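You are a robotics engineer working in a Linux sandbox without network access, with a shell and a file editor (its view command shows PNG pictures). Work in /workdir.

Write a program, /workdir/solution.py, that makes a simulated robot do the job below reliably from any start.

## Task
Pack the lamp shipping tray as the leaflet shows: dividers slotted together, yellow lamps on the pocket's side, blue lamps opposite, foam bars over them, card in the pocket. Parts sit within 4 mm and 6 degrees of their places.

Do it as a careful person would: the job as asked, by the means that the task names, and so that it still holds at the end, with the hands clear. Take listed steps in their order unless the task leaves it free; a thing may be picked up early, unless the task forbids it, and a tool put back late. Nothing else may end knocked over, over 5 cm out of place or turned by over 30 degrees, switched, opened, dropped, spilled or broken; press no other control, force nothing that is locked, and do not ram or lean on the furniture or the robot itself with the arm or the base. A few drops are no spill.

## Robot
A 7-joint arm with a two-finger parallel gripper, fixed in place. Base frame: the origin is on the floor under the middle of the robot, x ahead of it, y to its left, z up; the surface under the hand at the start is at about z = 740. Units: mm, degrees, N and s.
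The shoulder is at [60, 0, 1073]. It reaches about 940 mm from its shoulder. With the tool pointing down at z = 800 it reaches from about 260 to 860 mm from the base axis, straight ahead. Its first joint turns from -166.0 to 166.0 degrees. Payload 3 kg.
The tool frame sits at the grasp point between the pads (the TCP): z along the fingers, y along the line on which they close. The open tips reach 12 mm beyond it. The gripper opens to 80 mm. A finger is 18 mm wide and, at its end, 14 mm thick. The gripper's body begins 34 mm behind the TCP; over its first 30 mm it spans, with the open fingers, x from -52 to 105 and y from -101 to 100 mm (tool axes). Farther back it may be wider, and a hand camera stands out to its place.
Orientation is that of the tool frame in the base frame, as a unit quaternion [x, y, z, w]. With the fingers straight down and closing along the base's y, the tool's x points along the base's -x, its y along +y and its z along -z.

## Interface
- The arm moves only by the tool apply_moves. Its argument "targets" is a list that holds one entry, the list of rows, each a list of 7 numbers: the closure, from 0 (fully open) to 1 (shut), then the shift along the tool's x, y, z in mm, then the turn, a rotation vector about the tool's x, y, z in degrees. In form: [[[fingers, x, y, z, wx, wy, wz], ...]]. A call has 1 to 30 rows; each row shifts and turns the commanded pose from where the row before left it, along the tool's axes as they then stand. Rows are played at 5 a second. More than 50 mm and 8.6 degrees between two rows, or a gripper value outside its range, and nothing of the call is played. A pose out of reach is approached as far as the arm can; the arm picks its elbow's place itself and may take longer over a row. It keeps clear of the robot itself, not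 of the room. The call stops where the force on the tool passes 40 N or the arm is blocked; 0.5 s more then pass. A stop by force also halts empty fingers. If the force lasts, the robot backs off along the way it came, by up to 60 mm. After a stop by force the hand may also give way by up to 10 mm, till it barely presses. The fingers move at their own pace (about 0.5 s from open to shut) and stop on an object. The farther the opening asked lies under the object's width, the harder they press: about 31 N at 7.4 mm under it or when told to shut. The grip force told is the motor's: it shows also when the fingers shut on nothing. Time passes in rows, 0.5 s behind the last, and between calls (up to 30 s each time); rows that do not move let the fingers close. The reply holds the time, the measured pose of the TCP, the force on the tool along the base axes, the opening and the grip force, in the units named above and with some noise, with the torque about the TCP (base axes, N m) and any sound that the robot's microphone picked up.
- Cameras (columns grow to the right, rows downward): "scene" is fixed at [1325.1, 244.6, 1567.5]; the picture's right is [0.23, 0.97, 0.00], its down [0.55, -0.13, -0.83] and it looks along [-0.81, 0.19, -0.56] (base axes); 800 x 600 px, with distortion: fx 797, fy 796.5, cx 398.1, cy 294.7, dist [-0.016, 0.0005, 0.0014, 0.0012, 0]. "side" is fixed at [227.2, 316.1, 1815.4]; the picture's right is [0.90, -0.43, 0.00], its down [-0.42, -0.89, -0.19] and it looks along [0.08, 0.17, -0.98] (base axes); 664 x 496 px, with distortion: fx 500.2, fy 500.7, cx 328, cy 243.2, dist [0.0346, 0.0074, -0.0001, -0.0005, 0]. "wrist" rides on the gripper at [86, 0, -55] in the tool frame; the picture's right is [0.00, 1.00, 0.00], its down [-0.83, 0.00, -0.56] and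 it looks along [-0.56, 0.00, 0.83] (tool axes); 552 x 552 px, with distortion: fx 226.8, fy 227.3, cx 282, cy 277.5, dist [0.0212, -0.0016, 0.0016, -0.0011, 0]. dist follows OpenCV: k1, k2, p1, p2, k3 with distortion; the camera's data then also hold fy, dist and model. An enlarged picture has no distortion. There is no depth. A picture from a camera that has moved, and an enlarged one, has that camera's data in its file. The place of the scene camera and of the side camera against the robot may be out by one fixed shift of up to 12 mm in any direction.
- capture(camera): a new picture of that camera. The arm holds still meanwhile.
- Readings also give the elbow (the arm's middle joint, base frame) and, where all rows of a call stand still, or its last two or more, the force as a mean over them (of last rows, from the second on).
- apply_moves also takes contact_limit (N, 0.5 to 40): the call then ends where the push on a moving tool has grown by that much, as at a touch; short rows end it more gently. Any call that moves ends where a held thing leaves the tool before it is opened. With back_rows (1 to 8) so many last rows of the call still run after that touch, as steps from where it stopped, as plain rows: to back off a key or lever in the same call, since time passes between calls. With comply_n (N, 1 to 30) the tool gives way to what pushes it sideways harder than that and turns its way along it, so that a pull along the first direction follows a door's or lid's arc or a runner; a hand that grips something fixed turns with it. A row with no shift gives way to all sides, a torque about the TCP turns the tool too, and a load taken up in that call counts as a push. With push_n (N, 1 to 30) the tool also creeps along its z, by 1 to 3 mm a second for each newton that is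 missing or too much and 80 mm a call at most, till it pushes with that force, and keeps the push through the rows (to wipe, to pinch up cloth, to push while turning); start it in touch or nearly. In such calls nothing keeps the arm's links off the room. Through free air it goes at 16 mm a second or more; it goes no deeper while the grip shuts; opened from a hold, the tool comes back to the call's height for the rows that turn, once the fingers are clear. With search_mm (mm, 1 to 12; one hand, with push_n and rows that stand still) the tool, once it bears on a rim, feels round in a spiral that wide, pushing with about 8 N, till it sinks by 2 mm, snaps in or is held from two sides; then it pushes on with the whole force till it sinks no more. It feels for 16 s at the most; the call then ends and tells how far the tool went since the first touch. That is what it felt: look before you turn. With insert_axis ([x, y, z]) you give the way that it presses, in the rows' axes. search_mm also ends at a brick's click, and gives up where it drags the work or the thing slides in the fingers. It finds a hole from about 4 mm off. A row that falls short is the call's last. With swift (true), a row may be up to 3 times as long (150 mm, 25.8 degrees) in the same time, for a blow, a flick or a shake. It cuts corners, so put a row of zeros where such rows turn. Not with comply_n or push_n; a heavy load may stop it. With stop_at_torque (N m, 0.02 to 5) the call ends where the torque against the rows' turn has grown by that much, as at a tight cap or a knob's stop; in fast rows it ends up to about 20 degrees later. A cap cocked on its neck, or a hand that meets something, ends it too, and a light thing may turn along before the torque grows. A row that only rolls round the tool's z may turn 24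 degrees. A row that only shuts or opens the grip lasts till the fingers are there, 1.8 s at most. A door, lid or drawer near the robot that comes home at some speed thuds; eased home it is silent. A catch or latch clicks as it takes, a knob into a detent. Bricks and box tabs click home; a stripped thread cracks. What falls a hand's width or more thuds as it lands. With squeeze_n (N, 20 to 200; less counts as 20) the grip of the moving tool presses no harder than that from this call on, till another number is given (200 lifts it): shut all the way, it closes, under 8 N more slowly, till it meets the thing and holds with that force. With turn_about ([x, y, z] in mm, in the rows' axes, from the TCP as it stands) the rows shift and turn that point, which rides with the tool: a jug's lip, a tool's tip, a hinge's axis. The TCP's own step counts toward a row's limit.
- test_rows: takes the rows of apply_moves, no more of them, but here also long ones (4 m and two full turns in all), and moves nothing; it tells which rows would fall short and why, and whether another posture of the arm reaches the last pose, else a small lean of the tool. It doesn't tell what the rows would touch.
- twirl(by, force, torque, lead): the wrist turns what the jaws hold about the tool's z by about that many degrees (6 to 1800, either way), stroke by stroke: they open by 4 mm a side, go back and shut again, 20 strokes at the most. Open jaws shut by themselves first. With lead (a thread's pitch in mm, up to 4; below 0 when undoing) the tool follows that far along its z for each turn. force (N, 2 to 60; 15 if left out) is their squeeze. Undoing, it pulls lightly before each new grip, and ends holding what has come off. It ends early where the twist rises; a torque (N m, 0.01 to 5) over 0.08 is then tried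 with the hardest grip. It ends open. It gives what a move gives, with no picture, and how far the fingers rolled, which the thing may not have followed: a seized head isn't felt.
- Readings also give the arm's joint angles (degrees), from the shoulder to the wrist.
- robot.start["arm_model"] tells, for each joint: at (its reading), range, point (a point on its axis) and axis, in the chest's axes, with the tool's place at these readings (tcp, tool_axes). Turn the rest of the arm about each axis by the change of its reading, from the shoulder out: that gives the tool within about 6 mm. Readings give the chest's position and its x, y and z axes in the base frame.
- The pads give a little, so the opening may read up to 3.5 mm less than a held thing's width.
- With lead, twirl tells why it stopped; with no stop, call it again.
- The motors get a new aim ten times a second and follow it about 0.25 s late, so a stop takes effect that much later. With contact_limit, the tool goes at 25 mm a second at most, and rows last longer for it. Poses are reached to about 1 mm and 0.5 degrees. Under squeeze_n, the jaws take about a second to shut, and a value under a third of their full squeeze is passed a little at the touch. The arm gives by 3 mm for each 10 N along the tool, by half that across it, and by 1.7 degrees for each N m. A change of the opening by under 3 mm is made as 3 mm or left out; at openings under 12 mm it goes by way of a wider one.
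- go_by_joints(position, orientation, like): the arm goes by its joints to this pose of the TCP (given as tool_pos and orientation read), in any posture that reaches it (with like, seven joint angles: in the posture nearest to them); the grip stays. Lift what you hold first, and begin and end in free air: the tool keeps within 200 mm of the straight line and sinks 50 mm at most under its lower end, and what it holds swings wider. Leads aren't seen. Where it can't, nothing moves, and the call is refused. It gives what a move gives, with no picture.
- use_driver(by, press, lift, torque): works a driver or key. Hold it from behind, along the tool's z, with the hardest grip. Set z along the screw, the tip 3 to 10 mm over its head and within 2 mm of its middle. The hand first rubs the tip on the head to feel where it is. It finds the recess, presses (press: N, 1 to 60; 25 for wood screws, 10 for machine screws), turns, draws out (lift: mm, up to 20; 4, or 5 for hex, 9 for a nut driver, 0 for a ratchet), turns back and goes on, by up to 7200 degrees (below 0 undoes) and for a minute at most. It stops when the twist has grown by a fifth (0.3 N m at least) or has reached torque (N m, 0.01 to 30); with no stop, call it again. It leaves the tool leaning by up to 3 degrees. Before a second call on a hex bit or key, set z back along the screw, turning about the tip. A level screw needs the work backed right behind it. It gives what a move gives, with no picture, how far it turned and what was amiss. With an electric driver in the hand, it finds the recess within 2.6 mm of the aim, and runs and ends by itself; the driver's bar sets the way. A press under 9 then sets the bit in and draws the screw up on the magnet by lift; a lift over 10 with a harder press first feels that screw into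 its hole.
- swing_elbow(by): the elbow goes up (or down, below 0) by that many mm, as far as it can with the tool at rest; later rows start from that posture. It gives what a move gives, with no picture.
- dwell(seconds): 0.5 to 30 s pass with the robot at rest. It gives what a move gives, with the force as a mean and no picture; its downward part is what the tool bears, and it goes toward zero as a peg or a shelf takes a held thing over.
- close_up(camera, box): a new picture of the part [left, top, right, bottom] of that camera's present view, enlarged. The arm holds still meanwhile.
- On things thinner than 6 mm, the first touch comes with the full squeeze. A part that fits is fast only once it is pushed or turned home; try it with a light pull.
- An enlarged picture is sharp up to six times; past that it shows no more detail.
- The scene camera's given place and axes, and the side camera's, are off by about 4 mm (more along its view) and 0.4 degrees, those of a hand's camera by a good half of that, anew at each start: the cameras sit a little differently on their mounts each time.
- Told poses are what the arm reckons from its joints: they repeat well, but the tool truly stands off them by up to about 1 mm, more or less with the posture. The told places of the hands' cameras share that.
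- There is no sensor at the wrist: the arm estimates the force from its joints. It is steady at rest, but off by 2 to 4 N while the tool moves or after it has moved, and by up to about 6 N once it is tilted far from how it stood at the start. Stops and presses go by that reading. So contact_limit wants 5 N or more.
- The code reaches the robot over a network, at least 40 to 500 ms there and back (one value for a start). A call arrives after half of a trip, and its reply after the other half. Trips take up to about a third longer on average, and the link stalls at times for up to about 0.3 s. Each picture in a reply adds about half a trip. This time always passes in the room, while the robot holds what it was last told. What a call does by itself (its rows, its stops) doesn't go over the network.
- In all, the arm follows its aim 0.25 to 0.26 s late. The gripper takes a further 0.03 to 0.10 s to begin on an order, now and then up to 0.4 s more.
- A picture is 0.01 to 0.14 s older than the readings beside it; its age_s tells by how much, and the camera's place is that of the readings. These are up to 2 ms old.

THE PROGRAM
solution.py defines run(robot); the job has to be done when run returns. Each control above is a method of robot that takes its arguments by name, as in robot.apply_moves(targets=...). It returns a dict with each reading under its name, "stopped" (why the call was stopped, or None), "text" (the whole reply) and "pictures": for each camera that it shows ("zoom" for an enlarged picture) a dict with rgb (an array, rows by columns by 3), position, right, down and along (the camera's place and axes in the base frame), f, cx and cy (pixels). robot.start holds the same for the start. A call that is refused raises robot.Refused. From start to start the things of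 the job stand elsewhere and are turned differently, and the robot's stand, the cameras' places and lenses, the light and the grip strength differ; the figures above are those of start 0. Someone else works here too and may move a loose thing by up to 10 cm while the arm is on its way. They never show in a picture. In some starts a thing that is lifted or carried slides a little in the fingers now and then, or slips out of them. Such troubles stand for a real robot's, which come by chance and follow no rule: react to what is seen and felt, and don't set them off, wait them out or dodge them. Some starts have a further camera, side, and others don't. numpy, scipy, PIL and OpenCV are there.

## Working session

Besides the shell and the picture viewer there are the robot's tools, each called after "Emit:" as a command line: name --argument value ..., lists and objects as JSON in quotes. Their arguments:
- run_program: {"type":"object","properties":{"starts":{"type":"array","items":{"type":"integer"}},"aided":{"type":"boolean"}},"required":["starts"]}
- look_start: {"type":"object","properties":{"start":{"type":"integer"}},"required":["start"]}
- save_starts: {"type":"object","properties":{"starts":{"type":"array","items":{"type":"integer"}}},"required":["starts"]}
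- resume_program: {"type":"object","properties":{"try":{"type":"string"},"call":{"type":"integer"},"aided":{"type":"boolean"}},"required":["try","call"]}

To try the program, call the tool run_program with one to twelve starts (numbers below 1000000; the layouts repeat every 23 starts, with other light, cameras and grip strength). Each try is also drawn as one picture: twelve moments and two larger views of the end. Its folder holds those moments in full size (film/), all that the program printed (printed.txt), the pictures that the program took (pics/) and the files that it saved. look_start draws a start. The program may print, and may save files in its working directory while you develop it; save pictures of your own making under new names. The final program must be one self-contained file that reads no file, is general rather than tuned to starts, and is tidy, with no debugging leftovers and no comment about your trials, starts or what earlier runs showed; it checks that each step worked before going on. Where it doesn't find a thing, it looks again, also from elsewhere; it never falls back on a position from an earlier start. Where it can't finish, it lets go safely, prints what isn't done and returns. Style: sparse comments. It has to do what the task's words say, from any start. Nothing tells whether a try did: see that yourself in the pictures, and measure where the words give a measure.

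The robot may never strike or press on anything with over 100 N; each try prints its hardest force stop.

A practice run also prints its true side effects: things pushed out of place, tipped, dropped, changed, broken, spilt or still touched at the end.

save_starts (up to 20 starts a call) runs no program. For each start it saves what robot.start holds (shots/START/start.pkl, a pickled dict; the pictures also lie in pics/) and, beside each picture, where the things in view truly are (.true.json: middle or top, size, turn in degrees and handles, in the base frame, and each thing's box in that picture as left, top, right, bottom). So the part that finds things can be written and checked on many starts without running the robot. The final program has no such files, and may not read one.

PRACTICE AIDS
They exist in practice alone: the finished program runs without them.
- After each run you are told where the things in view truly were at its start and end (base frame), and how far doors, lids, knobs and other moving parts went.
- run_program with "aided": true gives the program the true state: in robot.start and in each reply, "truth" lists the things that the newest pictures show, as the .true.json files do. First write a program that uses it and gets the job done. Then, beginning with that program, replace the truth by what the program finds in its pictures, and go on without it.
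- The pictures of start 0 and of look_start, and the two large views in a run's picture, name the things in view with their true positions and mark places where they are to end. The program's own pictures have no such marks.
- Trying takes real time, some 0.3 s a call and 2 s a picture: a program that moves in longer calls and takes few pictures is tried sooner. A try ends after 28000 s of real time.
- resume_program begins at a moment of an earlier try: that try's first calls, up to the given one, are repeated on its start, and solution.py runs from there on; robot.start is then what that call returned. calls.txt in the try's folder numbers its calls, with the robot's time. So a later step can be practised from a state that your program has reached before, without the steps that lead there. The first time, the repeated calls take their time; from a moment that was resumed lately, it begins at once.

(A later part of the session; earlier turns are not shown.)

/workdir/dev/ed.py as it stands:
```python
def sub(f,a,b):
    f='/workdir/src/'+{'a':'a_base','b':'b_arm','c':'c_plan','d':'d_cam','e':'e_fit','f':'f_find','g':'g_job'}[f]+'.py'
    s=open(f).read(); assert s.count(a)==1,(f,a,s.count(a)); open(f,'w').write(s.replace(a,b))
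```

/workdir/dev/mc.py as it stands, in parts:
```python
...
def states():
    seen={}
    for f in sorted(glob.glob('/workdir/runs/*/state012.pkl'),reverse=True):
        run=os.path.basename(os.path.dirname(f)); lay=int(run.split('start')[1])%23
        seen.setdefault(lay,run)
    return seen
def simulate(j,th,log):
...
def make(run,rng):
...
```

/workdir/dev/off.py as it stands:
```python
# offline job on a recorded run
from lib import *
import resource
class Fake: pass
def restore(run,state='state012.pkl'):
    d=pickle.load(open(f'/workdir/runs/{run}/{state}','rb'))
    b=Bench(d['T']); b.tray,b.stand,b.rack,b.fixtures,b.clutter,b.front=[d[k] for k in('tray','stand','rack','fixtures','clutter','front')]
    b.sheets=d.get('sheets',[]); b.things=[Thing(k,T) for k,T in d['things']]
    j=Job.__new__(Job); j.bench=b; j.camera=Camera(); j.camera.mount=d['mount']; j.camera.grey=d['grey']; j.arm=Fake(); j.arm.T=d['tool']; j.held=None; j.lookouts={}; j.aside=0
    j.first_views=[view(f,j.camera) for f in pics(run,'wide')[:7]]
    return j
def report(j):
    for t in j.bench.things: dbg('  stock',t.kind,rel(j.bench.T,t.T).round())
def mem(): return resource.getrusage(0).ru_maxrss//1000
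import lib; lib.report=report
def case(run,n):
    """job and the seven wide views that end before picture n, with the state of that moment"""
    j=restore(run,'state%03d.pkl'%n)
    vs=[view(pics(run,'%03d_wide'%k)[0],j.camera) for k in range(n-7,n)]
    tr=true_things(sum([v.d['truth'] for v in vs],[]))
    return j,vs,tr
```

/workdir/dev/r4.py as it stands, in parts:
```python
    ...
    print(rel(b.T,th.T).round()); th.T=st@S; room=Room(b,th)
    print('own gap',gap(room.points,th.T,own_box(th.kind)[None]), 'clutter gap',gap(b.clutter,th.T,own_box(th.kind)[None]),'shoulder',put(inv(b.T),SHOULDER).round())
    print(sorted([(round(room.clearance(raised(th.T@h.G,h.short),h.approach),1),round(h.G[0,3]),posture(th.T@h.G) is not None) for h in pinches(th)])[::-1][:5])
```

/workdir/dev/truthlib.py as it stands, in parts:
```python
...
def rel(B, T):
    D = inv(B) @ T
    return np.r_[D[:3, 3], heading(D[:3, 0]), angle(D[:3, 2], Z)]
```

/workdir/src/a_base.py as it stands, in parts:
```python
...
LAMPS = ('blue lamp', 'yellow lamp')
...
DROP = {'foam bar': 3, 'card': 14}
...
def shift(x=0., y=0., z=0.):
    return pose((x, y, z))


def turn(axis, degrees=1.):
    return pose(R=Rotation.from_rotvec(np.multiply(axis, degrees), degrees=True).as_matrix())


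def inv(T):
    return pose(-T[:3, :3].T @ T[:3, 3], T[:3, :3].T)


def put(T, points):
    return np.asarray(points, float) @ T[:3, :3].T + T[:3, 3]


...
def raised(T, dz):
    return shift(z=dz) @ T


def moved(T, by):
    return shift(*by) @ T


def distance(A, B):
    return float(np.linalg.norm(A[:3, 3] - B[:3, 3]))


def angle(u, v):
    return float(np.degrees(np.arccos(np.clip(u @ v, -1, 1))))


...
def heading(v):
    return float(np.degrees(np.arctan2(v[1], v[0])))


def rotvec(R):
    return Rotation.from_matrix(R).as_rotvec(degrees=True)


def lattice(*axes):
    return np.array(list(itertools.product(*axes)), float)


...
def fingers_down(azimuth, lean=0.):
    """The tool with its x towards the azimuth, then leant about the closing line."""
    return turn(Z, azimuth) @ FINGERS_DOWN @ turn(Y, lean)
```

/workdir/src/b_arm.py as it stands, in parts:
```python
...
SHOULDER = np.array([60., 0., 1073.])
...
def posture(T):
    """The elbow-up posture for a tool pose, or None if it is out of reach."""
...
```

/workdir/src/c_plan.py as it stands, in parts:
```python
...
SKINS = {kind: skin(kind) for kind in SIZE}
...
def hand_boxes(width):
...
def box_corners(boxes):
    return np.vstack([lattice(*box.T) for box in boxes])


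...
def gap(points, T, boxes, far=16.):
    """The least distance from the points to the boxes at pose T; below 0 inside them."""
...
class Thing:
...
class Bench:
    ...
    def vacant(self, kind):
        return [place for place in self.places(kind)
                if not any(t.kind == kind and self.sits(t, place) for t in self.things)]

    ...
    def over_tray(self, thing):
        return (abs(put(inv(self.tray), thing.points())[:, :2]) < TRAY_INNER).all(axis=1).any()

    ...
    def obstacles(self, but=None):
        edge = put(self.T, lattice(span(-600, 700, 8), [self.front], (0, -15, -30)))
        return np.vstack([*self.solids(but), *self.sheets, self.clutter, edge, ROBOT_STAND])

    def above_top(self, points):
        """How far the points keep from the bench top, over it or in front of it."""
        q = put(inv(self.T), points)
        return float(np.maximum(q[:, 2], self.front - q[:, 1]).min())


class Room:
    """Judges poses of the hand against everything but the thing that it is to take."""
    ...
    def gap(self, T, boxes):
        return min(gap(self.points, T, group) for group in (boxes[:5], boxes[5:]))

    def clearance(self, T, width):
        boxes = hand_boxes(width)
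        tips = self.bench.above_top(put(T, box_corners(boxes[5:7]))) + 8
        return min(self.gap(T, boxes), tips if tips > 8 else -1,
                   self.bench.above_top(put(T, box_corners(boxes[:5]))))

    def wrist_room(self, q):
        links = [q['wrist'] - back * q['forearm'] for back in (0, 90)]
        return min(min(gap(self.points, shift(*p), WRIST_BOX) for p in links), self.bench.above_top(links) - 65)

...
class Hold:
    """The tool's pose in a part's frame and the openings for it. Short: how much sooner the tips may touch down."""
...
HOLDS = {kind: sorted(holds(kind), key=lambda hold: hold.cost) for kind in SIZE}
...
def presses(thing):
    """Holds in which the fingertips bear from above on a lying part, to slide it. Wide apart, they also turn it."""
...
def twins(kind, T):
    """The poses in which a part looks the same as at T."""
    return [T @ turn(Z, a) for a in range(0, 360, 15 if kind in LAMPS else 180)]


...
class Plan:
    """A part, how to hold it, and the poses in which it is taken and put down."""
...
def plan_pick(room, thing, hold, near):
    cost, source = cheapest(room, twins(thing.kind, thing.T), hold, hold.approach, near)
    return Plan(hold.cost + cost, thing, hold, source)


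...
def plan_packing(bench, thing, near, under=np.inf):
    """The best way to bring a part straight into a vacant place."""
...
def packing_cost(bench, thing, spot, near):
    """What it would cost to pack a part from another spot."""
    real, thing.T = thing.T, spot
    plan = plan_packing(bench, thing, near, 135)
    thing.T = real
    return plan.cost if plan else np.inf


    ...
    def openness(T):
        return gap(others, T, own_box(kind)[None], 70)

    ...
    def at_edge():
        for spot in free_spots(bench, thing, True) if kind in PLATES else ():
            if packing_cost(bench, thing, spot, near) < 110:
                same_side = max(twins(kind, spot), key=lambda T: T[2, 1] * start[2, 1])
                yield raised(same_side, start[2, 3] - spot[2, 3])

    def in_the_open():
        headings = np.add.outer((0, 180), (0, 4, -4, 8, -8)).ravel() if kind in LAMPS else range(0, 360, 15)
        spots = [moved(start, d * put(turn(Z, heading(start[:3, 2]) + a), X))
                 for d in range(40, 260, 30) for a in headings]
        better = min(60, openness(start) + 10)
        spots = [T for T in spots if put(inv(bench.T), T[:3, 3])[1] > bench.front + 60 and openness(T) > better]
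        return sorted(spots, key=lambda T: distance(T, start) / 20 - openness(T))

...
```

```bash
cd /workdir/dev && cat > m2.py <<'EOF'
from mc import *
import cProfile,pstats
S=states()
seed=int(sys.argv[1])
rng=np.random.default_rng(seed); j,th,src=make(S[seed%23],rng)
log=[]
pr=cProfile.Profile(); pr.enable(); ok=simulate(j,th,log); pr.disable()
print(ok,log)
pstats.Stats(pr).sort_stats('cumtime').print_stats(22)
EOF
timeout 400 python3 m2.py 10 | cut -c1-150
```

```text
False []
         1781700 function calls in 3.656 seconds

   Ordered by: cumulative time
   List reduced from 166 to 22 due to restriction <22>

   ncalls  tottime  percall  cumtime  percall filename:lineno(function)
        1    0.000    0.000    3.656    3.656 /workdir/dev/mc.py:10(simulate)
        1    0.000    0.000    3.655    3.655 /workdir/dev/mc.py:25(choose_one)
        1    0.000    0.000    3.655    3.655 /workdir/src/g_job.py:217(choose)
      207    0.003    0.000    3.648    0.018 /workdir/src/c_plan.py:321(plan_pick)
      207    0.024    0.000    3.584    0.017 /workdir/src/c_plan.py:292(cheapest)
        1    0.001    0.001    3.338    3.338 /workdir/src/c_plan.py:386(plan_regrasp)
     3066    0.007    0.000    3.298    0.001 /workdir/src/c_plan.py:142(price)
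     1985    0.002    0.000    2.185    0.001 {built-in method builtins.min}
     1576    1.150    0.001    2.140    0.001 /workdir/src/c_plan.py:52(gap)
      393    0.003    0.000    2.032    0.005 /workdir/src/c_plan.py:132(clearance)
      393    0.001    0.000    1.972    0.005 /workdir/src/c_plan.py:129(gap)
     1179    0.038    0.000    1.970    0.002 /workdir/src/c_plan.py:130(<genexpr>)
     3462    0.266    0.000    1.031    0.000 /workdir/src/b_arm.py:12(posture)
    51530    0.880    0.000    0.880    0.000 {method 'reduce' of 'numpy.ufunc' objects}
     7880    0.004    0.000    0.569    0.000 {method 'max' of 'numpy.ndarray' objects}
        1    0.000    0.000    0.312    0.312 /workdir/src/c_plan.py:333(plan_packing)
      393    0.003    0.000    0.224    0.001 /workdir/src/c_plan.py:138(wrist_room)
```

```bash
cd /workdir/dev && cat > m3.py <<'EOF'
from mc import *
S=states()
for seed in eval(sys.argv[1]):
    rng=np.random.default_rng(seed); j,th,src=make(S[seed%23],rng); b=j.bench
    room=Room(b,th); c=collections.Counter(); ok=[]
    print('== seed',seed,rel(b.T,th.T).round(),'shoulder',put(inv(b.T),SHOULDER).round(), 'axis',put(inv(b.T)@th.T,Z)-put(inv(b.T)@th.T,0*Z))
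    print('   near',[(t.kind,rel(b.T,t.T)[:3].round().tolist()) for t in b.things if t is not th and distance(t.T,th.T)<170], 'rack',rel(b.T,b.rack).round())
    for h in HOLDS[th.kind]:
        if h.approach-h.width>8: continue
        for T in twins(th.kind,th.T):
            G=T@h.G
            if G[2,2]>=.15: continue
            if posture(G) is None: c['reach']+=1; continue
            cl=room.clearance(G,h.approach)
            if cl<1.5: c['clear']+=1; continue
            if room.wrist_room(posture(G))<1.5: c['wrist']+=1; continue
            if posture(raised(G,110)) is None: c['raised']+=1; continue
            ok.append((round(h.G[2,3]),round(angle(h.G[:3,2],-Z)),round(angle(G[:3,2],-Z)),round(cl)))
    print('  ',dict(c),len(ok),ok[:30])
EOF
timeout 400 python3 m3.py "(0,10,20,1,3,7,31,33)" | cut -c1-600
```

```text
== seed 0 [-184.  109.   16.   12.   90.] shoulder [-260. -620.  333.] axis [0.98 0.21 0.  ]
   near [('blue lamp', [-81.0, 33.0, 63.0]), ('yellow lamp', [-329.0, 144.0, 57.0])] rack [-235.  -50.    0.    0.    0.]
   {'reach': 531, 'clear': 227} 0 []
== seed 10 [-69. 131.  16. 134.  90.] shoulder [  22. -678.  333.] axis [-0.7   0.71  0.  ]
   near [('long divider', [0.0, 0.0, 59.0]), ('short divider', [-54.0, -0.0, 59.0]), ('short divider', [0.0, 0.0, 59.0]), ('blue lamp', [-81.0, 33.0, 63.0]), ('blue lamp', [-27.0, 33.0, 63.0]), ('blue lamp', [27.0, 33.0, 63.0])] rack [-235.  -50.    0.    0.    0.]
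   {'reach': 626, 'clear': 132} 0 []
== seed 20 [-228.  157.   16.  166.   90.] shoulder [  73. -678.  333.] axis [-0.97  0.24  0.  ]
   near [] rack [-235.  -50.    0.    0.    0.]
   {'reach': 725, 'clear': 33} 0 []
== seed 1 [-238.  253.   16.  152.   90.] shoulder [  22. -578.  333.] axis [-0.89  0.46  0.  ]
   near [('yellow lamp', [-172.0, 134.0, 57.0])] rack [-235.  -50.    0.   -0.    0.]
   {'reach': 685, 'clear': 73} 0 []
== seed 3 [-244.  145.   16.  156.   90.] shoulder [  80. -660.  333.] axis [-0.91  0.41  0.  ]
   near [('yellow lamp', [-305.0, 137.0, 57.0])] rack [-235.  -50.    0.    0.    0.]
   {'reach': 685, 'clear': 73} 0 []
== seed 7 [-190.   43.   50.  -37.   90.] shoulder [  22. -728.  332.] axis [ 0.8 -0.6  0. ]
   near [('short divider', [-54.0, -0.0, 59.0]), ('blue lamp', [-81.0, 33.0, 63.0]), ('blue lamp', [-27.0, 33.0, 63.0]), ('yellow lamp', [-81.0, -33.0, 63.0])] rack [-235.  -50.    0.    0.    0.]
   {'clear': 340, 'reach': 418} 0 []
== seed 31 [  -7. -142.   16. -174.   90.] shoulder [ -78. -678.  333.] axis [-0.99 -0.11  0.  ]
   near [('long divider', [0.0, 0.0, 59.0]), ('short divider', [-54.0, 0.0, 59.0]), ('short divider', [0.0, 0.0, 59.0]), ('short divider', [54.0, 0.0, 59.0]), ('foam bar', [-81.0, -223.0, 9.0])] rack [-235.  -50.    0.    0.    0.]
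   {'clear': 541, 'reach': 217} 0 []
== seed 33 [-301.   86.   16. -155.   90.] shoulder [  22. -678.  333.] axis [-0.91 -0.42  0.  ]
   near [] rack [-235.  -50.    0.    0.    0.]
   {'reach': 619, 'clear': 139} 0 []
```

```bash
cd /workdir/dev && timeout 400 python3 m2.py 12 | cut -c1-150 | head -30
```

```text
True ['R128', 'F40']
         47521416 function calls (47515566 primitive calls) in 90.529 seconds

   Ordered by: cumulative time
   List reduced from 175 to 22 due to restriction <22>

   ncalls  tottime  percall  cumtime  percall filename:lineno(function)
        1    0.000    0.000   90.529   90.529 /workdir/dev/mc.py:10(simulate)
        2    0.000    0.000   90.528   45.264 /workdir/dev/mc.py:25(choose_one)
        2    0.000    0.000   90.528   45.264 /workdir/src/g_job.py:217(choose)
     1064    0.392    0.000   89.713    0.084 /workdir/src/c_plan.py:292(cheapest)
    43852    0.331    0.000   85.328    0.002 /workdir/src/c_plan.py:142(price)
        1    0.001    0.001   81.940   81.940 /workdir/src/c_plan.py:386(plan_regrasp)
       10    0.016    0.002   80.762    8.076 /workdir/src/c_plan.py:333(plan_packing)
      488    0.013    0.000   78.218    0.160 /workdir/src/c_plan.py:326(plan_put)
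        9    0.001    0.000   77.146    8.572 /workdir/src/c_plan.py:395(plans)
        8    0.001    0.000   72.176    9.022 /workdir/src/c_plan.py:378(packing_cost)
176989/171139    0.124    0.000   54.235    0.000 {built-in method builtins.min}
   141489   25.746    0.000   51.708    0.000 /workdir/src/c_plan.py:52(gap)
    35324    0.217    0.000   48.829    0.001 /workdir/src/c_plan.py:132(clearance)
    35324    0.051    0.000   44.101    0.001 /workdir/src/c_plan.py:129(gap)
   105972    0.374    0.000   43.993    0.000 /workdir/src/c_plan.py:130(<genexpr>)
    80362    7.153    0.000   26.490    0.000 /workdir/src/b_arm.py:12(posture)
  2340785   21.842    0.000   21.842    0.000 {method 'reduce' of 'numpy.ufunc' objects}
   707445    0.313    0.000   14.053    0.000 {method 'max' of 'numpy.ndarray' objects}
      576    0.011    0.000   12.160    0.021 /workdir/src/c_plan.py:321(plan_pick)
    35324    0.213    0.000    9.345    0.000 /workdir/src/c_plan.py:138(wrist_room)
```

```bash
cd /workdir && grep -n -B6 -A22 "held thing left" runs/018_start14/printed.txt | cut -c1-200 | grep -v "^[0-9]*-       " | head -50; grep -n -B4 -A3 "held thing left" runs/022_start47/printed.txt | cut -c1-200; grep -l "left the tool" runs/*/printed.txt
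```

```text
148-   seated e0.52 c0.35 [ 1.5  0.4  0.  -0.1  0. ]
149-   rests e0.52 c0.35 [ 1.5  0.4  0.  -0.1  0. ] err[0.6 0.5 0.3] tilt 0/2 true err[-0.9  0.8  0.3] tilt 0/2
150-yellow lamp packs cost 54 G [ 0.  0. 38.] [ -0. -12.   0.] from [ -54. -224.   57.  -75.    0.] to [ 27. -33.  63.  30.   0.] [call 276 p52 t600 real 407 cpu 135 358MB]
151-   look e0.56 c0.21 shift [ 0.1 -0.   0. ] err[-0.3  1.2  0.3] tilt 0/0
152-   look e0.71 c0.41 shift [0.1 0.1 0. ] err[-0.3  1.3  0.3] tilt 0/0
153-   gripped 31.0 40.2 off [-0.1 -0.   0.5]  [ -1.  14.  11. 139.  -6.  40.   0.]
154:   stop@289: stopped in row 5: the held thing left the tool; the commanded pose is  [-1.1  1.4 -1.6]
155:Looking again: stopped in row 5: the held thing left the tool; the commanded pose is now the measured one
156-[call 289 p54 t624 real 414 cpu 135 358MB]
223-       foam bar [   0. -131.    9.   -0.    0.] e0.68 c0.64
224-       foam bar [ -55. -131.    9.   -0.    0.] e0.65 c0.55
225-       foam bar [  53. -131.    9. -180.    0.] e0.52 c0.53
226-   gripped 15.6 20.6 off [-0.3  0.5 -0.4]  [ 36.  25.   3. 144.  -8.  11.   2.]
227:   stop@394: stopped in row 20: the held thing left the tool; the commanded pose is [ 0.3 -0.8  0.3]
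228-   sound@394: ['heard: thud']
229:Looking again: stopped in row 20: the held thing left the tool; the commanded pose is now the measured one
230-[call 394 p71 t729 real 611 cpu 197 432MB]
231-       foam bar [ 200. -177.    9.   -0.    0.] e0.68 c0.93
232-       foam bar [ 244. -177.    9.   -0.    0.] e0.47 c0.64
runs/007_start0/printed.txt
runs/009_start11/printed.txt
runs/009_start4/printed.txt
runs/009_start5/printed.txt
runs/009_start6/printed.txt
runs/011_start6/printed.txt
runs/012_start12/printed.txt
runs/012_start5/printed.txt
runs/012_start9/printed.txt
runs/018_start14/printed.txt
runs/022_start47/printed.txt
```

```bash
cd /workdir && grep -A7 "lamp STAGE SLIDE" runs/*/printed.txt | grep -v -- "-       " | cut -c1-220 | head -40; cat dev/ed.py; cat dev/spy.py | head -90
```

```text
def sub(f,a,b):
    f='/workdir/src/'+{'a':'a_base','b':'b_arm','c':'c_plan','d':'d_cam','e':'e_fit','f':'f_find','g':'g_job'}[f]+'.py'
    s=open(f).read(); assert s.count(a)==1,(f,a,s.count(a)); open(f,'w').write(s.replace(a,b))


# DEV instrumentation
import pickle
import resource
import time
np.set_printoptions(suppress=True, linewidth=200, precision=1)
SPY = None


class Spy:
    def __init__(self, robot):
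        self.robot, self.start, self.n, self.tag, self.last = robot, robot.start, 0, '', robot.start
        self.truth = robot.start.get('truth')
        self.Refused, self.calls, self.t0 = robot.Refused, 0, time.time()
        self.wides, self.seen = [], []
        self.B = true_frame(self.truth) if self.truth else None

    def __getattr__(self, name):
        def call(**kw):
            r = getattr(self.robot, name)(**kw)
            self.calls += 1
            self.truth = r.get('truth', self.truth)
            if name == 'capture' and self.tag == 'wide':
                self.wides = (self.wides + [r.get('truth') or []])[-7:]
                self.seen = sum(self.wides, [])
            if 'tool_pos' in r:
                self.last = r
            if r.get('stopped') and 'as was asked' not in r['stopped']:
                print('   stop@%d:' % self.calls, r['stopped'][:70], np.round(r.get('wrist_force', 0), 1))
            if 'heard' in r['text']:
                print('   sound@%d:' % self.calls, [l for l in r['text'].split('\n') if 'heard' in l][:2])
            if name in ('capture', 'close_up'):
                d = dict(list(r['pictures'].values())[0])
                d.update(png=cv2.imencode('.png', d['rgb'][..., ::-1])[1].tobytes(), truth=r.get('truth'), call=self.calls,
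                         tool_pos=self.last['tool_pos'], orientation=self.last['orientation'], grip=self.last['grip_width'])
                del d['rgb']
                pickle.dump(d, open('p%03d_%s.pkl' % (self.n, self.tag.replace(' ', '_')), 'wb'))
                self.n += 1
            return r
        return call


def spy(robot):
    global SPY
    SPY = Spy(robot)
    return SPY


def tag(name):
    SPY.tag = name


def calls():
    return '[call %d p%d t%.0f real %.0f cpu %.0f %dMB]' % (SPY.calls, SPY.n, SPY.last['time_s'], time.time() - SPY.t0, time.process_time(), resource.getrusage(0).ru_maxrss / 1e3)


def dbg(*a):
    print(*a)


def true_T():
    return SPY.B if SPY.B is not None else np.eye(4)


def err(kind, T, truth=None):
    if not SPY.truth:
        return ''
    c = [t for t in true_things(truth or SPY.truth) if t.kind == kind]
    if not c:
        return 'unseen'
    t = min(c, key=lambda t: distance(t.T, T))
    return 'err%s tilt %.0f/%.0f' % (true_T()[:3, :3].T @ (T[:3, 3] - t.T[:3, 3]), angle(T[:3, 2], Z), t.raw['tilt'])


def report(job):
    b = job.bench
    for t in b.things:
        if t in b.loose(t.kind):
            print('  stock', t.kind, rel(b.T, t.T).round(), err(t.kind, t.T, SPY.seen))
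    print('  missing', {k: job.missing(k) for k in PLACES if job.missing(k)}, 'front', b.front, calls())
    save(job, 'state%03d.pkl' % SPY.n)


def save(job, name):
    b = job.bench
    pickle.dump(dict(T=b.T, tray=b.tray, stand=b.stand, rack=b.rack, fixtures=b.fixtures, sheets=b.sheets, clutter=b.clutter, front=b.front,
                     things=[(t.kind, t.T) for t in b.things], mount=job.camera.mount, grey=job.camera.grey, tool=job.arm.T), open(name, 'wb'))
```

```bash
cd /workdir && cp -r src /tmp/src_ctx6 && mkdir -p bak && cp -r src bak/src_ctx6 && cd dev && cat > /tmp/e.py <<'EOF'
import sys; sys.path.insert(0,'/workdir/dev')
from ed import sub
sub('c','''        self.bench, self.points = bench, bench.obstacles(thing)
''','''        self.bench, self.points, self.prices = bench, bench.obstacles(thing), {}
''')
sub('c','''        boxes = hand_boxes(width)
        tips = self.bench.above_top(put(T, box_corners(boxes[5:7]))) + 8
        return min(self.gap(T, boxes), tips if tips > 8 else -1,
                   self.bench.above_top(put(T, box_corners(boxes[:5]))))
''','''        boxes = hand_boxes(width)
        body, tips = (self.bench.above_top(put(T, box_corners(part))) for part in (boxes[:5], boxes[5:7]))
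        return min(self.gap(T, boxes), tips + 8, body) if min(body, tips) > 0 else -1
''')
sub('c','''        """What speaks against a pose of the hand; infinite if it cannot be taken."""
        q = posture(T)
        if q is None or posture(raised(T, 110)) is None:
            return np.inf
        room = min(self.clearance(T, width), self.wrist_room(q))
        if room < 1.5:
            return np.inf
''','''        """What speaks against a pose of the hand; infinite if it cannot be taken."""
        key = (T.tobytes(), width)
        if key not in self.prices:
            self.prices[key] = self.assess(T, width)
        return self.prices[key]

    def assess(self, T, width):
        if ((q := posture(T)) is None or (room := self.clearance(T, width)) < 1.5
                or (room := min(room, self.wrist_room(q))) < 1.5 or posture(raised(T, 110)) is None):
            return np.inf
''')
sub('c','''def box_corners(boxes):
    return np.vstack([lattice(*box.T) for box in boxes])
''','''def box_corners(boxes):
    return (boxes[:, :1] + CUBE * np.diff(boxes, axis=1)).reshape(-1, 3)
''')
sub('c','''WRIST_BOX = ''','''CUBE = lattice((0, 1), (0, 1), (0, 1))
WRIST_BOX = ''')
sub('c','''def hand_boxes(width):
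''','''def hand_boxes(width):
    """Five boxes round the gripper's body and the camera, then the fingers from their tips up."""
''')
sub('c','''    bounds = put(T, lattice(*zip(boxes.min(axis=(0, 1)) - far, boxes.max(axis=(0, 1)) + far)))
    for k in (2, 0, 1):
        points = points[(points[:, k] > bounds[:, k].min()) & (points[:, k] < bounds[:, k].max())]
    q = put(inv(T), points)
    d = np.maximum(boxes[:, 0] - q[:, None], q[:, None] - boxes[:, 1])
''','''    low, high = boxes.min(axis=(0, 1)) - far, boxes.max(axis=(0, 1)) + far
    bounds = put(T, low + CUBE * (high - low))
    for k in (2, 0, 1):
        points = points[(points[:, k] > bounds[:, k].min()) & (points[:, k] < bounds[:, k].max())]
    q = put(inv(T), points)
    q = q[((q > low) & (q < high)).all(axis=1), None]
    d = np.maximum(boxes[:, 0] - q, q - boxes[:, 1])
''')
sub('c','''        for lean, (z, dislike), spare in itertools.product(leans, ((32, 0), (38, 18), (5, 12), (-43, 30)), (12, 6, 3.5)):
            G = shift(z=z) @ fingers_down(0, lean)
            if gap(SKINS[kind], G, hand_boxes(0)[:5]) > 4:
                final = abs(lean) < 45 and z > 30
                found.append(Hold(G, 32 if z > 0 else 24, spare, .6 * min(abs(lean), 60) + 12 - spare + dislike, final))
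''','''        for lean, (z, dislike), spare, shallow in itertools.product(
                leans, ((32, 0), (38, 18), (5, 12), (-43, 30)), (12, 6, 3.5), (0, 6)):
            G = shift(-shallow * np.sign(lean), 0, z) @ fingers_down(0, lean)
            if gap(SKINS[kind], G, hand_boxes(0)[:5]) > 4 and (not shallow or (50 < abs(lean) < 140 and spare < 12)):
                cost = .6 * min(abs(lean), 60) + 12 - spare + dislike + 2 * shallow
                found.append(Hold(G, 32 if z > 0 else 24, spare, cost, abs(lean) < 45 and z > 30))
''')
sub('c','''        ways = [((0, 0, z), heading(T[:3, 2]) + a, 12) for z in (5, 25, -10) for a in (90, 270)]
''','''        ways = [((0, 0, z), heading(T[:3, 2]) + a, width) for z, width in ((15, 32), (0, 12), (28, 12)) for a in (90, 270)]
''')
sub('c','''itertools.product(ways, (0,) if kind in LAMPS else (0, 14, -14)):''','''itertools.product(ways, (0, 14, -14, 30, -30)):''')
sub('c','''def plan_packing(bench, thing, near, under=np.inf):
    """The best way to bring a part straight into a vacant place."""
    room, best = Room(bench, thing), Plan(under)
    targets = [raised(T, DROP.get(thing.kind, 0)) for T in bench.vacant(thing.kind)]
''','''def plan_packing(room, thing, near, under=np.inf):
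    """The best way to bring a part straight into a vacant place."""
    best = Plan(under)
    targets = [raised(T, DROP.get(thing.kind, 0)) for T in room.bench.vacant(thing.kind)]
''')
sub('c','''def packing_cost(bench, thing, spot, near):
    """What it would cost to pack a part from another spot."""
    real, thing.T = thing.T, spot
    plan = plan_packing(bench, thing, near, 135)
    thing.T = real
    return''','''def packing_cost(room, kind, spot, near):
    """What it would cost to pack a part from another spot."""
    plan = plan_packing(room, Thing(kind, spot), near, 135)
    return''')
sub('c','packing_cost(bench, thing, spot, near) + distance','packing_cost(room, thing.kind, spot, near) + distance')
sub('c','packing_cost(bench, thing, spot, near) < 110','packing_cost(room, kind, spot, near) < 110')
sub('g','best = plan_packing(bench, thing, near, under=best.cost) or best','best = plan_packing(Room(bench, thing), thing, near, under=best.cost) or best')
sub('c','''    """A slide under the fingertips: of a plate to the front edge if it can be, else into the open."""''','''    """A slide under the fingertips to where the part can be taken, or else into the open."""''')
sub('c','''    def in_the_open():
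        headings = np.add.outer((0, 180), (0, 4, -4, 8, -8)).ravel() if kind in LAMPS else range(0, 360, 15)
        spots = [moved(start, d * put(turn(Z, heading(start[:3, 2]) + a), X))
                 for d in range(40, 260, 30) for a in headings]
        better = min(60, openness(start) + 10)
        spots = [T for T in spots if put(inv(bench.T), T[:3, 3])[1] > bench.front + 60 and openness(T) > better]
        return sorted(spots, key=lambda T: distance(T, start) / 20 - openness(T))

    for targets, count in ((at_edge, 8), (in_the_open, 1)) if holds else ():
        if found := list(itertools.islice(filter(None, map(way_to, targets())), count)):
            return min(found, key=lambda plan: plan.cost)
    return Plan()
''','''    def around():
        """A lamp would roll away sideways, so it is only drawn along itself or turned on the spot."""
        headings = (0, 180, 8, 172, -8, 188) if kind in LAMPS else range(0, 360, 15)
        spots = [moved(start, d * put(turn(Z, heading(start[:3, 2]) + a), X))
                 for d in range(40, 260, 30) for a in headings]
        if kind in LAMPS:
            pivot = shift(*put(start, 15 * Z))
            spots += [pivot @ turn(Z, a) @ inv(pivot) @ start for a in np.outer((20, 35, 50, 70, 90), (1, -1)).ravel()]
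        return [T for T in spots if put(inv(bench.T), T[:3, 3])[1] > bench.front + 60]

    def takeable(plan):
        return any(plan_pick(room, Thing(kind, plan.target), hold, near).cost < 100 for hold in HOLDS[kind])

    if not holds:
        return Plan()
    if found := list(itertools.islice(filter(None, map(way_to, at_edge())), 8)):
        return min(found, key=lambda plan: plan.cost)
    if kind in LAMPS:
        plans = sorted(filter(None, map(way_to, around())), key=lambda plan: plan.cost)
        if plan := next(filter(takeable, plans), None):
            return plan
    spots = [T for T in around() if openness(T) > min(60, openness(start) + 10)]
    return next(filter(None, map(way_to, sorted(spots, key=lambda T: distance(T, start) / 20 - openness(T)))), Plan())
''')
EOF
python3 /tmp/e.py && grep -n "plan_packing\|packing_cost" *.py | head; timeout 400 python3 m2.py 12 | cut -c1-150 | head -24
```

```text
aided_job.py:91:            best = plan_packing(b, t, near, under=best.cost) or best
p2.py:8:    room=Room(b,th); th.T=p.target; q=plan_packing(b,th,j.arm.T); Tg=q.source@q.hold.G; po=posture(Tg)
p6.py:14:        t=time.time(); p=plan_packing(b,th,j.arm.T)
plantest.py:13:                p=plan_packing(b,t,near,under=best.cost)
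q8.py:5:print([(rel(b.T,s)[[0,3]].round(),packing_cost(b,th,s,j.arm.T).__round__(0)) for s in free_spots(b,th,True) if packing_cost(b,th,s,j.arm.T)<135])
r2.py:14:        q=plan_packing(b,th,near)
True ['R128', 'F40']
         13552179 function calls (13549833 primitive calls) in 15.571 seconds

   Ordered by: cumulative time
   List reduced from 180 to 22 due to restriction <22>

   ncalls  tottime  percall  cumtime  percall filename:lineno(function)
        1    0.000    0.000   15.571   15.571 /workdir/dev/mc.py:10(simulate)
        2    0.000    0.000   15.571    7.785 /workdir/dev/mc.py:25(choose_one)
        2    0.001    0.000   15.571    7.785 /workdir/src/g_job.py:217(choose)
     1140    0.286    0.000   14.828    0.013 /workdir/src/c_plan.py:299(cheapest)
        1    0.001    0.001   13.035   13.035 /workdir/src/c_plan.py:391(plan_regrasp)
       10    0.010    0.001   12.382    1.238 /workdir/src/c_plan.py:340(plan_packing)
        9    0.000    0.000   11.367    1.263 /workdir/src/c_plan.py:400(plans)
    44154    0.050    0.000   10.797    0.000 /workdir/src/c_plan.py:145(price)
    12474    0.064    0.000   10.730    0.001 /workdir/src/c_plan.py:152(assess)
        8    0.000    0.000    9.850    1.231 /workdir/src/c_plan.py:385(packing_cost)
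      488    0.009    0.000    7.764    0.016 /workdir/src/c_plan.py:333(plan_put)
      652    0.009    0.000    7.682    0.012 /workdir/src/c_plan.py:328(plan_pick)
35829/33483    0.018    0.000    5.414    0.000 {built-in method builtins.min}
    16941    1.382    0.000    5.199    0.000 /workdir/src/b_arm.py:12(posture)
    22091    3.055    0.000    4.572    0.000 /workdir/src/c_plan.py:54(gap)
     9095    0.034    0.000    4.308    0.000 /workdir/src/c_plan.py:136(clearance)
     6482    0.007    0.000    3.575    0.001 /workdir/src/c_plan.py:133(gap)
```

```bash
cd /workdir/dev && cat > /tmp/e.py <<'EOF'
import sys; sys.path.insert(0,'/workdir/dev')
from ed import sub
sub('c','''            cost = hold.cost + len(way) / 2 + angle(start[:3, 0], target[:3, 0]) / 4
''','''            cost = hold.cost + len(way) / 2 + turn_between(start, target) * (.25 if hold.width > 12 else 1)
''')
sub('a','''def lattice(*axes):''','''def turn_between(A, B):
    return float(np.degrees(np.arccos(np.clip((np.sum(A[:3, :3] * B[:3, :3]) - 1) / 2, -1, 1))))


def lattice(*axes):''')
sub('c','''np.linalg.norm(rotvec((inv(near) @ T)[:3, :3])) / 40''','''turn_between(near, T) / 40''')
sub('b','''            error = rotvec((inv(self.T) @ goal)[:3, :3])
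            if distance(self.T, goal) < within and np.linalg.norm(error) < .7 * within:
''','''            if distance(self.T, goal) < within and turn_between(self.T, goal) < .7 * within:
''')
EOF
python3 /tmp/e.py; export OMP_NUM_THREADS=1 OPENBLAS_NUM_THREADS=1; (timeout 560 python3 mc.py 0 "range(92)" > /tmp/o0 2>&1 &  timeout 560 python3 mc.py 1 "range(92)" > /tmp/o1 2>&1; wait); cat /tmp/o0 /tmp/o1 | sort -n
```

```text
0 OK [-184.  109.   16.] head 12 dist 733 R170 F39 11s
1 FAIL [-238.  253.   16.] head 152 dist 870 C48 13s
2 OK [-342. -211.   16.] head 107 dist 591 R88 F40 7s
3 FAIL [-244.  145.   16.] head 156 dist 868 C84 10s
4 OK [-366.  -57.   16.] head 136 dist 706 R114 F39 9s
5 OK [-188.    6.   50.] head -69 dist 661 R156 F40 11s
6 OK [-293.  200.   16.] head 124 dist 820 R219 F118 16s
7 OK [-190.   43.   50.] head -37 dist 800 R216 F40 5s
8 OK [-262. -118.   50.] head -5 dist 590 F125 8s
9 OK [-357.   10.   16.] head 103 dist 762 R115 F40 5s
10 FAIL [-69. 131.  16.] head 134 dist 814  1s
11 OK [-365. -153.   16.] head 180 dist 682 R127 F39 6s
12 OK [-148. -235.   16.] head -51 dist 437 R128 F40 9s
13 OK [-250.  146.   16.] head -52 dist 773 R109 F39 7s
14 OK [-398. -127.   16.] head 130 dist 684 R111 F39 10s
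15 OK [-207.   43.   50.] head -66 dist 660 R126 F41 9s
16 OK [-254. -229.   16.] head 8 dist 445 R137 F40 11s
17 OK [-284. -159.   50.] head 85 dist 591 R89 F39 9s
18 OK [-263.   29.   50.] head -102 dist 781 F132 7s
19 OK [-134. -252.   16.] head -101 dist 452 F97 1s
20 FAIL [-228.  157.   16.] head 166 dist 888  1s
21 OK [-410.  -73.   16.] head -142 dist 689 F131 7s
22 OK [-196.   15.   50.] head 72 dist 646 R168 F38 11s
23 OK [-394. -184.   16.] head 169 dist 456 F120 12s
24 OK [-250.  238.   16.] head 146 dist 860 C48 R256 F118 33s
25 OK [-296. -241.   16.] head -132 dist 537 F91 1s
26 FAIL [-204.  115.   16.] head -163 dist 825 C85 S104 37s
27 OK [-163. -242.   16.] head -76 dist 455 R128 F39 11s
28 OK [-200.   52.   50.] head 119 dist 707 R106 F40 11s
29 OK [-392.  145.   16.] head -178 dist 775 R203 F38 9s
30 OK [-236. -227.   16.] head -48 dist 563 R128 F39 8s
31 OK [  -7. -142.   16.] head -174 dist 540 R202 F38 9s
32 FAIL [-254.  106.   16.] head -154 dist 816  4s
33 OK [-301.   86.   16.] head -155 dist 829 S102 R140 F40 11s
34 OK [-280. -242.   16.] head -76 dist 561 F136 6s
35 OK [-268. -234.   16.] head 165 dist 519 R112 F40 9s
36 OK [-385.  -91.   16.] head -176 dist 634 R134 F41 9s
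37 OK [-401. -123.   16.] head -122 dist 689 F111 7s
38 OK [-285.  -17.   50.] head -119 dist 638 R186 F41 9s
39 OK [-258.  112.   16.] head -166 dist 744 R166 F41 8s
40 OK [-248. -153.   50.] head 130 dist 578 F143 10s
41 OK [-335. -187.   16.] head -84 dist 638 F99 0s
42 OK [-210. -155.   50.] head -9 dist 570 R228 F102 14s
43 OK [-215. -122.   50.] head 162 dist 626 R126 F40 12s
44 FAIL [-149.  -44.   16.] head -99 dist 637 C73 7s
45 OK [-178.  122.   16.] head -170 dist 751 R135 F39 7s
46 OK [-166. -243.   16.] head -91 dist 389 R154 F41 13s
47 OK [-157. -224.   16.] head -103 dist 397 F106 1s
48 OK [-363.  -35.   16.] head -146 dist 728 R123 F40 10s
49 OK [-218. -137.   50.] head 51 dist 602 R109 F40 13s
50 OK [-236.   37.   50.] head -60 dist 743 R107 F39 9s
51 FAIL [-327.  248.   16.] head 111 dist 940  1s
52 OK [-279.  143.   16.] head -11 dist 763 R94 F39 5s
53 OK [-324.  -93.   16.] head -101 dist 723 R139 F39 6s
54 OK [-358.   49.   16.] head -173 dist 779 R154 F39 6s
55 OK [-190.  116.   16.] head -47 dist 810 S88 R143 F39 12s
56 OK [-314.   33.   16.] head 85 dist 786 C71 C46 S31 R160 F39 34s
57 OK [-291. -218.   16.] head -14 dist 587 R111 F39 8s
58 OK [-171. -249.   16.] head -43 dist 440 R110 F42 9s
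59 OK [-225.  192.   16.] head 58 dist 808 C62 R180 F39 14s
60 OK [-246. -112.   50.] head 10 dist 614 R111 F41 12s
61 OK [-283.  130.   16.] head -82 dist 770 C48 R103 F40 19s
62 OK [-239.   62.   50.] head -27 dist 691 R130 F41 12s
63 FAIL [-163.  148.   16.] head 146 dist 832 C67 C57 20s
64 OK [-209. -100.   50.] head -85 dist 642 F136 11s
65 OK [-382. -247.   16.] head -173 dist 589 F104 0s
66 OK [-226.   52.   50.] head -111 dist 789 F130 8s
67 OK [-390.   26.   16.] head 155 dist 769 C55 R160 F41 14s
68 OK [-254.   46.   50.] head 64 dist 685 R95 F39 8s
69 OK [-316. -203.   16.] head -170 dist 421 F117 13s
70 OK [-241.  -86.   50.] head 18 dist 558 R106 F39 12s
71 OK [-244.  -29.   50.] head -170 dist 660 F128 7s
72 FAIL [-285.  205.   16.] head 112 dist 939  1s
73 FAIL [-313.  173.   16.] head 109 dist 897 C86 10s
74 FAIL [-105.  131.   16.] head -36 dist 745 C47 C55 C48 33s
75 OK [-260.   53.   50.] head 55 dist 672 R105 F39 7s
76 OK [-103. -253.   16.] head -39 dist 491 F99 1s
77 OK [-133. -128.   16.] head 127 dist 553 R207 F41 9s
78 OK [-274.   26.   50.] head -31 dist 745 R108 F39 10s
79 OK [-157. -169.   16.] head 45 dist 539 R130 F41 12s
80 FAIL [-108.  148.   16.] head 105 dist 868  1s
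81 OK [-258. -231.   16.] head -179 dist 514 R116 F40 10s
82 OK [-256.  -85.   50.] head -52 dist 565 R103 F39 12s
83 OK [-151. -191.   16.] head 16 dist 504 R121 F39 11s
84 OK [-326.  -92.   16.] head 78 dist 597 R202 F41 7s
85 OK [-384. -117.   16.] head 170 dist 615 R127 F39 9s
86 OK [-260.  182.   16.] head 123 dist 891 R216 F81 8s
87 OK [-237.  -32.   50.] head 108 dist 715 R201 F39 10s
88 OK [-170. -211.   16.] head -107 dist 503 F91 1s
89 OK [-273.  -94.   50.] head -83 dist 678 F113 7s
90 OK [-203.   20.   50.] head 179 dist 708 R115 F39 10s
91 OK [-309. -236.   16.] head -32 dist 432 F139 10s
```

```bash
cd /workdir/dev && cat > m4.py <<'EOF'
from mc import *
S=states()
for seed in eval(sys.argv[1]):
    rng=np.random.default_rng(seed); j,th,src=make(S[seed%23],rng); b=j.bench
    print('== seed',seed,rel(b.T,th.T).round(),'shoulder',put(inv(b.T),SHOULDER).round(), 'axis',put(inv(b.T)@th.T,Z)-put(inv(b.T)@th.T,0*Z),'sheet',[(put(inv(b.T),s[s[:,2]<745]).min(0)[:2].round().tolist(),put(inv(b.T),s[s[:,2]<745]).max(0)[:2].round().tolist()) for s in b.sheets[:1]])
    b.things=[t for t in b.things if t is th or distance(t.T,th.T)>170 or b.over_tray(t)]
    room=Room(b,th); c=collections.Counter(); ok=[]
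    for h in presses(th):
        G=raised(th.T@h.G,1)
        if posture(G) is None: c['reach']+=1; continue
        cl=room.clearance(G,h.width)
        if cl<1.5: c['clear']+=1; continue
        if room.wrist_room(posture(G))<1.5: c['wrist']+=1; continue
        ok.append((h.width,round(angle(G[:3,2],-Z)),round(cl)))
    print('  press',dict(c),len(ok),ok[:30])
    out=[]
    for a in range(-75,91,15):
        pivot=shift(*put(th.T,15*Z)); T=pivot@turn(Z,a)@inv(pivot)@th.T
        out.append((a,round(min(999,min(plan_pick(room,Thing(th.kind,T),h,j.arm.T).cost for h in HOLDS[th.kind])))))
    print('  turned',out)
EOF
timeout 400 python3 m4.py "(1,3,10,20,26,32,44,51,63,72,73,74,80)" | cut -c1-300
```

```text
== seed 1 [-238.  253.   16.  152.   90.] shoulder [  22. -578.  333.] axis [-0.89  0.46  0.  ] sheet []
  press {'reach': 30} 0 []
  turned [(-75, 85), (-60, 72), (-45, 74), (-30, 72), (-15, 90), (0, 999), (15, 999), (30, 999), (45, 999), (60, 999), (75, 999), (90, 999)]
== seed 3 [-244.  145.   16.  156.   90.] shoulder [  80. -660.  333.] axis [-0.91  0.41  0.  ] sheet []
  press {'reach': 30} 0 []
  turned [(-75, 128), (-60, 111), (-45, 999), (-30, 999), (-15, 999), (0, 999), (15, 999), (30, 999), (45, 999), (60, 999), (75, 999), (90, 999)]
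== seed 10 [-69. 131.  16. 134.  90.] shoulder [  22. -678.  333.] axis [-0.7   0.71  0.  ] sheet []
  press {'reach': 22, 'clear': 8} 0 []
  turned [(-75, 999), (-60, 999), (-45, 999), (-30, 999), (-15, 999), (0, 999), (15, 999), (30, 999), (45, 999), (60, 999), (75, 999), (90, 999)]
== seed 20 [-228.  157.   16.  166.   90.] shoulder [  73. -678.  333.] axis [-0.97  0.24  0.  ] sheet []
  press {'reach': 30} 0 []
  turned [(-75, 111), (-60, 123), (-45, 136), (-30, 999), (-15, 999), (0, 999), (15, 999), (30, 999), (45, 999), (60, 999), (75, 999), (90, 999)]
== seed 26 [-204.  115.   16. -163.   90.] shoulder [  80. -660.  333.] axis [-0.95 -0.3   0.  ] sheet []
  press {'reach': 18, 'clear': 3} 9 [(32, 14, 16), (32, 14, 16), (12, 14, 16), (12, 14, 16), (12, 14, 16), (12, 14, 16), (32, 30, 12), (12, 30, 12), (12, 30, 12)]
  turned [(-75, 86), (-60, 999), (-45, 999), (-30, 999), (-15, 999), (0, 999), (15, 999), (30, 999), (45, 123), (60, 106), (75, 136), (90, 88)]
== seed 32 [-254.  106.   16. -154.   90.] shoulder [ -28. -678.  333.] axis [-0.9  -0.44  0.  ] sheet []
  press {'reach': 18, 'clear': 3} 9 [(32, 14, 16), (32, 14, 16), (12, 14, 16), (12, 14, 16), (12, 14, 16), (12, 14, 16), (32, 30, 16), (12, 30, 16), (12, 30, 15)]
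  turned [(-75, 999), (-60, 999), (-45, 999), (-30, 999), (-15, 999), (0, 999), (15, 999), (30, 999), (45, 83), (60, 83), (75, 83), (90, 90)]
== seed 44 [-149.  -44.   16.  -99.   90.] shoulder [ -79. -677.  333.] axis [-0.16 -0.99  0.  ] sheet []
  press {'clear': 15, 'reach': 6} 9 [(32, 0, 3), (32, 0, 6), (12, 0, 5), (12, 0, 6), (32, 14, 3), (12, 14, 9), (32, 30, 13), (12, 30, 11), (12, 30, 16)]
  turned [(-75, 999), (-60, 999), (-45, 999), (-30, 999), (-15, 999), (0, 999), (15, 999), (30, 999), (45, 999), (60, 999), (75, 999), (90, 999)]
== seed 51 [-327.  248.   16.  111.   90.] shoulder [ 123. -578.  333.] axis [-0.35  0.94  0.  ] sheet []
  press {'reach': 30} 0 []
  turned [(-75, 999), (-60, 999), (-45, 999), (-30, 999), (-15, 999), (0, 999), (15, 999), (30, 999), (45, 999), (60, 999), (75, 999), (90, 999)]
== seed 63 [-163.  148.   16.  146.   90.] shoulder [  29. -661.  333.] axis [-0.83  0.56  0.  ] sheet []
  press {'reach': 26, 'clear': 4} 0 []
  turned [(-75, 142), (-60, 88), (-45, 90), (-30, 77), (-15, 999), (0, 999), (15, 999), (30, 999), (45, 999), (60, 999), (75, 999), (90, 999)]
== seed 72 [-285.  205.   16.  112.   90.] shoulder [  80. -660.  333.] axis [-0.37  0.93  0.  ] sheet []
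  press {'reach': 30} 0 []
  turned [(-75, 999), (-60, 999), (-45, 999), (-30, 999), (-15, 999), (0, 999), (15, 999), (30, 999), (45, 999), (60, 999), (75, 999), (90, 999)]
== seed 73 [-313.  173.   16.  109.   90.] shoulder [ -27. -676.  333.] axis [-0.33  0.94  0.  ] sheet [([-141.0, 134.0], [281.0, 181.0])]
  press {'reach': 30} 0 []
  turned [(-75, 999), (-60, 999), (-45, 999), (-30, 999), (-15, 151), (0, 999), (15, 138), (30, 999), (45, 999), (60, 999), (75, 999), (90, 999)]
== seed 74 [-105.  131.   16.  -36.   90.] shoulder [ 123. -578.  333.] axis [ 0.81 -0.59  0.  ] sheet []
  press {'clear': 26, 'reach': 4} 0 []
  turned [(-75, 999), (-60, 999), (-45, 999), (-30, 999), (-15, 999), (0, 999), (15, 999), (30, 999), (45, 999), (60, 999), (75, 999), (90, 999)]
== seed 80 [-108.  148.   16.  105.   90.] shoulder [  30. -710.  332.] axis [-0.25  0.97  0.  ] sheet []
  press {'reach': 30} 0 []
  turned [(-75, 999), (-60, 999), (-45, 999), (-30, 999), (-15, 999), (0, 999), (15, 999), (30, 999), (45, 999), (60, 999), (75, 999), (90, 999)]
```

```bash
cd /workdir && for r in 007_start0 009_start11 009_start4 009_start5 009_start6 011_start6 012_start12 012_start5 012_start9; do echo "== $r"; grep -B3 "left the tool" runs/$r/printed.txt | grep -v "^       " | grep -E "packs|STAGE|left the tool|gripped|lamp|bar|card|divider" | grep -v "^Looking" | cut -c1-150 | head -8; done; ls runs | wc -l; ls runs | tr '\n' ' '
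```

```text
== 007_start0
blue lamp packs cost 0 G (0.0 0.0 38.0 | -0.0 0.0 0.0) from [-268.  -19.] call 105
   stop@113: stopped in row 4: the held thing left the tool; the commanded pose is now the measured one [-0.8 -1.2  2.3]
== 009_start11
foam bar packs cost 19 G (0.0 0.0 6.0 | -0.0 0.0 0.0) from [   6. -213.] call 259
   stop@261: stopped in row 2: the held thing left the tool; the commande [0.1 0.6 1. ]
foam bar packs cost 18 G (0.0 0.0 6.0 | -0.0 0.0 0.0) from [   6. -213.] call 271
   stop@274: stopped in row 3: the held thing left the tool; the commande [-0.9 -0.1  0.9]
  MOVED LOW foam bar (-80.0 -220.0 9.0 | 0.0 0.0 0.0) -> (-142.0 -227.0 9.0 | 0.0 0.0 180.0) 0 call 308
foam bar packs cost 54 G (0.0 0.0 6.0 | -0.0 0.0 0.0) from [-142. -227.] call 312
   stop@314: stopped in row 2: the held thing left the tool; the commande [-0.1  0.1  1.4]
  MOVED foam bar (-142.0 -227.0 9.0 | 0.0 0.0 180.0) -> (-144.0 -228.0 9.0 | 0.0 0.0 180.0) 0 call 322
== 009_start4
short divider packs cost 21 G (30.0 0.0 22.0 | -0.0 0.0 0.0) from [278. -50.] call 59
   stop@63: stopped in row 11: the held thing left the tool; the command [ 0.2  0.4 -2.5]
foam bar packs cost 19 G (0.0 0.0 6.0 | -0.0 0.0 0.0) from [  19. -220.] call 245
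   stop@247: stopped in row 2: the held thing left the tool; the commande [ 1.8 -1.6 -0.1]
== 009_start5
foam bar packs cost 16 G (0.0 0.0 6.0 | -0.0 0.0 0.0) from [ -98. -215.] call 269
   stop@271: stopped in row 2: the held thing left the tool; the commande [-0.6  1.5  0.1]
foam bar packs cost 15 G (0.0 0.0 6.0 | -0.0 0.0 0.0) from [ -98. -215.] call 282
   stop@284: stopped in row 2: the held thing left the tool; the commande [-0.1  0.3 -0.6]
foam bar packs cost 15 G (0.0 0.0 6.0 | -0.0 0.0 0.0) from [ -98. -215.] call 295
   stop@297: stopped in row 2: the held thing left the tool; the commande [-0.4  1.6 -0.5]
foam bar packs cost 15 G (0.0 0.0 6.0 | -0.0 0.0 0.0) from [ -98. -215.] call 308
   stop@310: stopped in row 2: the held thing left the tool; the commande [-0.8  0.  -0.8]
== 009_start6
foam bar packs cost 16 G (0.0 0.0 6.0 | -0.0 0.0 0.0) from [  10. -219.] call 240
   stop@242: stopped in row 2: the held thing left the tool; the commande [0.5 0.4 0.7]
== 011_start6
   gripped 30.4 33.2 off [-0.1 -0.5 -0.5]  [ 74.  61.  19.  63.  -6.  48. -49.]
   stop@199: stopped in row 4: the held thing left the tool; the commanded pose is  [0.7 0.1 1.7]
   gripped 15.4 20.2 off [-0.  -0.1 -0.3]  [ 57.  35.   5. 126.  22.   9. -51.]
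   stop@373: stopped in row 11: the held thing left the tool; the commanded pose is [1.1 0.8 0.8]
== 012_start12
   gripped 14.5 23.8 off [-0.5  0.1 -0.3]  [ 70.  26. -12. 142.  24.  13.  -9.]
   stop@325: stopped in row 8: the held thing left the tool; the commanded pose is  [-1.3 -0.4  0.5]
== 012_start5
   gripped 3.1 41.5 off [-0.6 -0.5 -0. ]  [ 33.  23.   1. 138.  -1.  19. -10.]
   stop@115: stopped in row 4: the held thing left the tool; the commanded pose is  [-1.   0.5 -0.1]
== 012_start9
   gripped 3.6 30.2 off [-0.5 -0.4 -0.1]  [ 11.  48.   1.  90.  -2.  42. -32.]
   stop@54: stopped in row 7: the held thing left the tool; the commanded pose is  [-1.3  1.3  0.7]
   gripped 30.4 30.6 off [-0.2 -0.   0.5]  [ 55.  19.  16. 135. -12.  28.  36.]
   stop@226: stopped in row 5: the held thing left the tool; the commanded pose is  [-2.5  0.2  0.2]
75
003_start0 004_start0 005_start13 005_start8 006_start0 007_start0 008_start0 008_start2 009_start11 009_start4 009_start5 009_start6 009_start7 009_start9 010_start6 011_start0 011_start2 011_start4 011_start6 012_start11 012_start12 012_start5 012_start8 012_start9 013_start1 013_start13 013_start3 014_start1 014_start15 014_start16 014_start17 015_start18 015_start19 015_start20 015_start8 016_start21 016_start22 016_start7 016_start8 017_start0 018_start10 018_start14 018_start21 018_start22 019_start23 019_start25 019_start27 019_start38 020_start23 020_start25 020_start27 020_start38 021_start23 021_start25 021_start27 022_start47 022_start49 022_start51 022_start55 023_start49 023_start59 023_start61 023_start62 024_start63 024_start64 024_start65 024_start66 025_start23 025_start25 025_start27 025_start38 026_start23 026_start25 026_start27 026_start38 
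```

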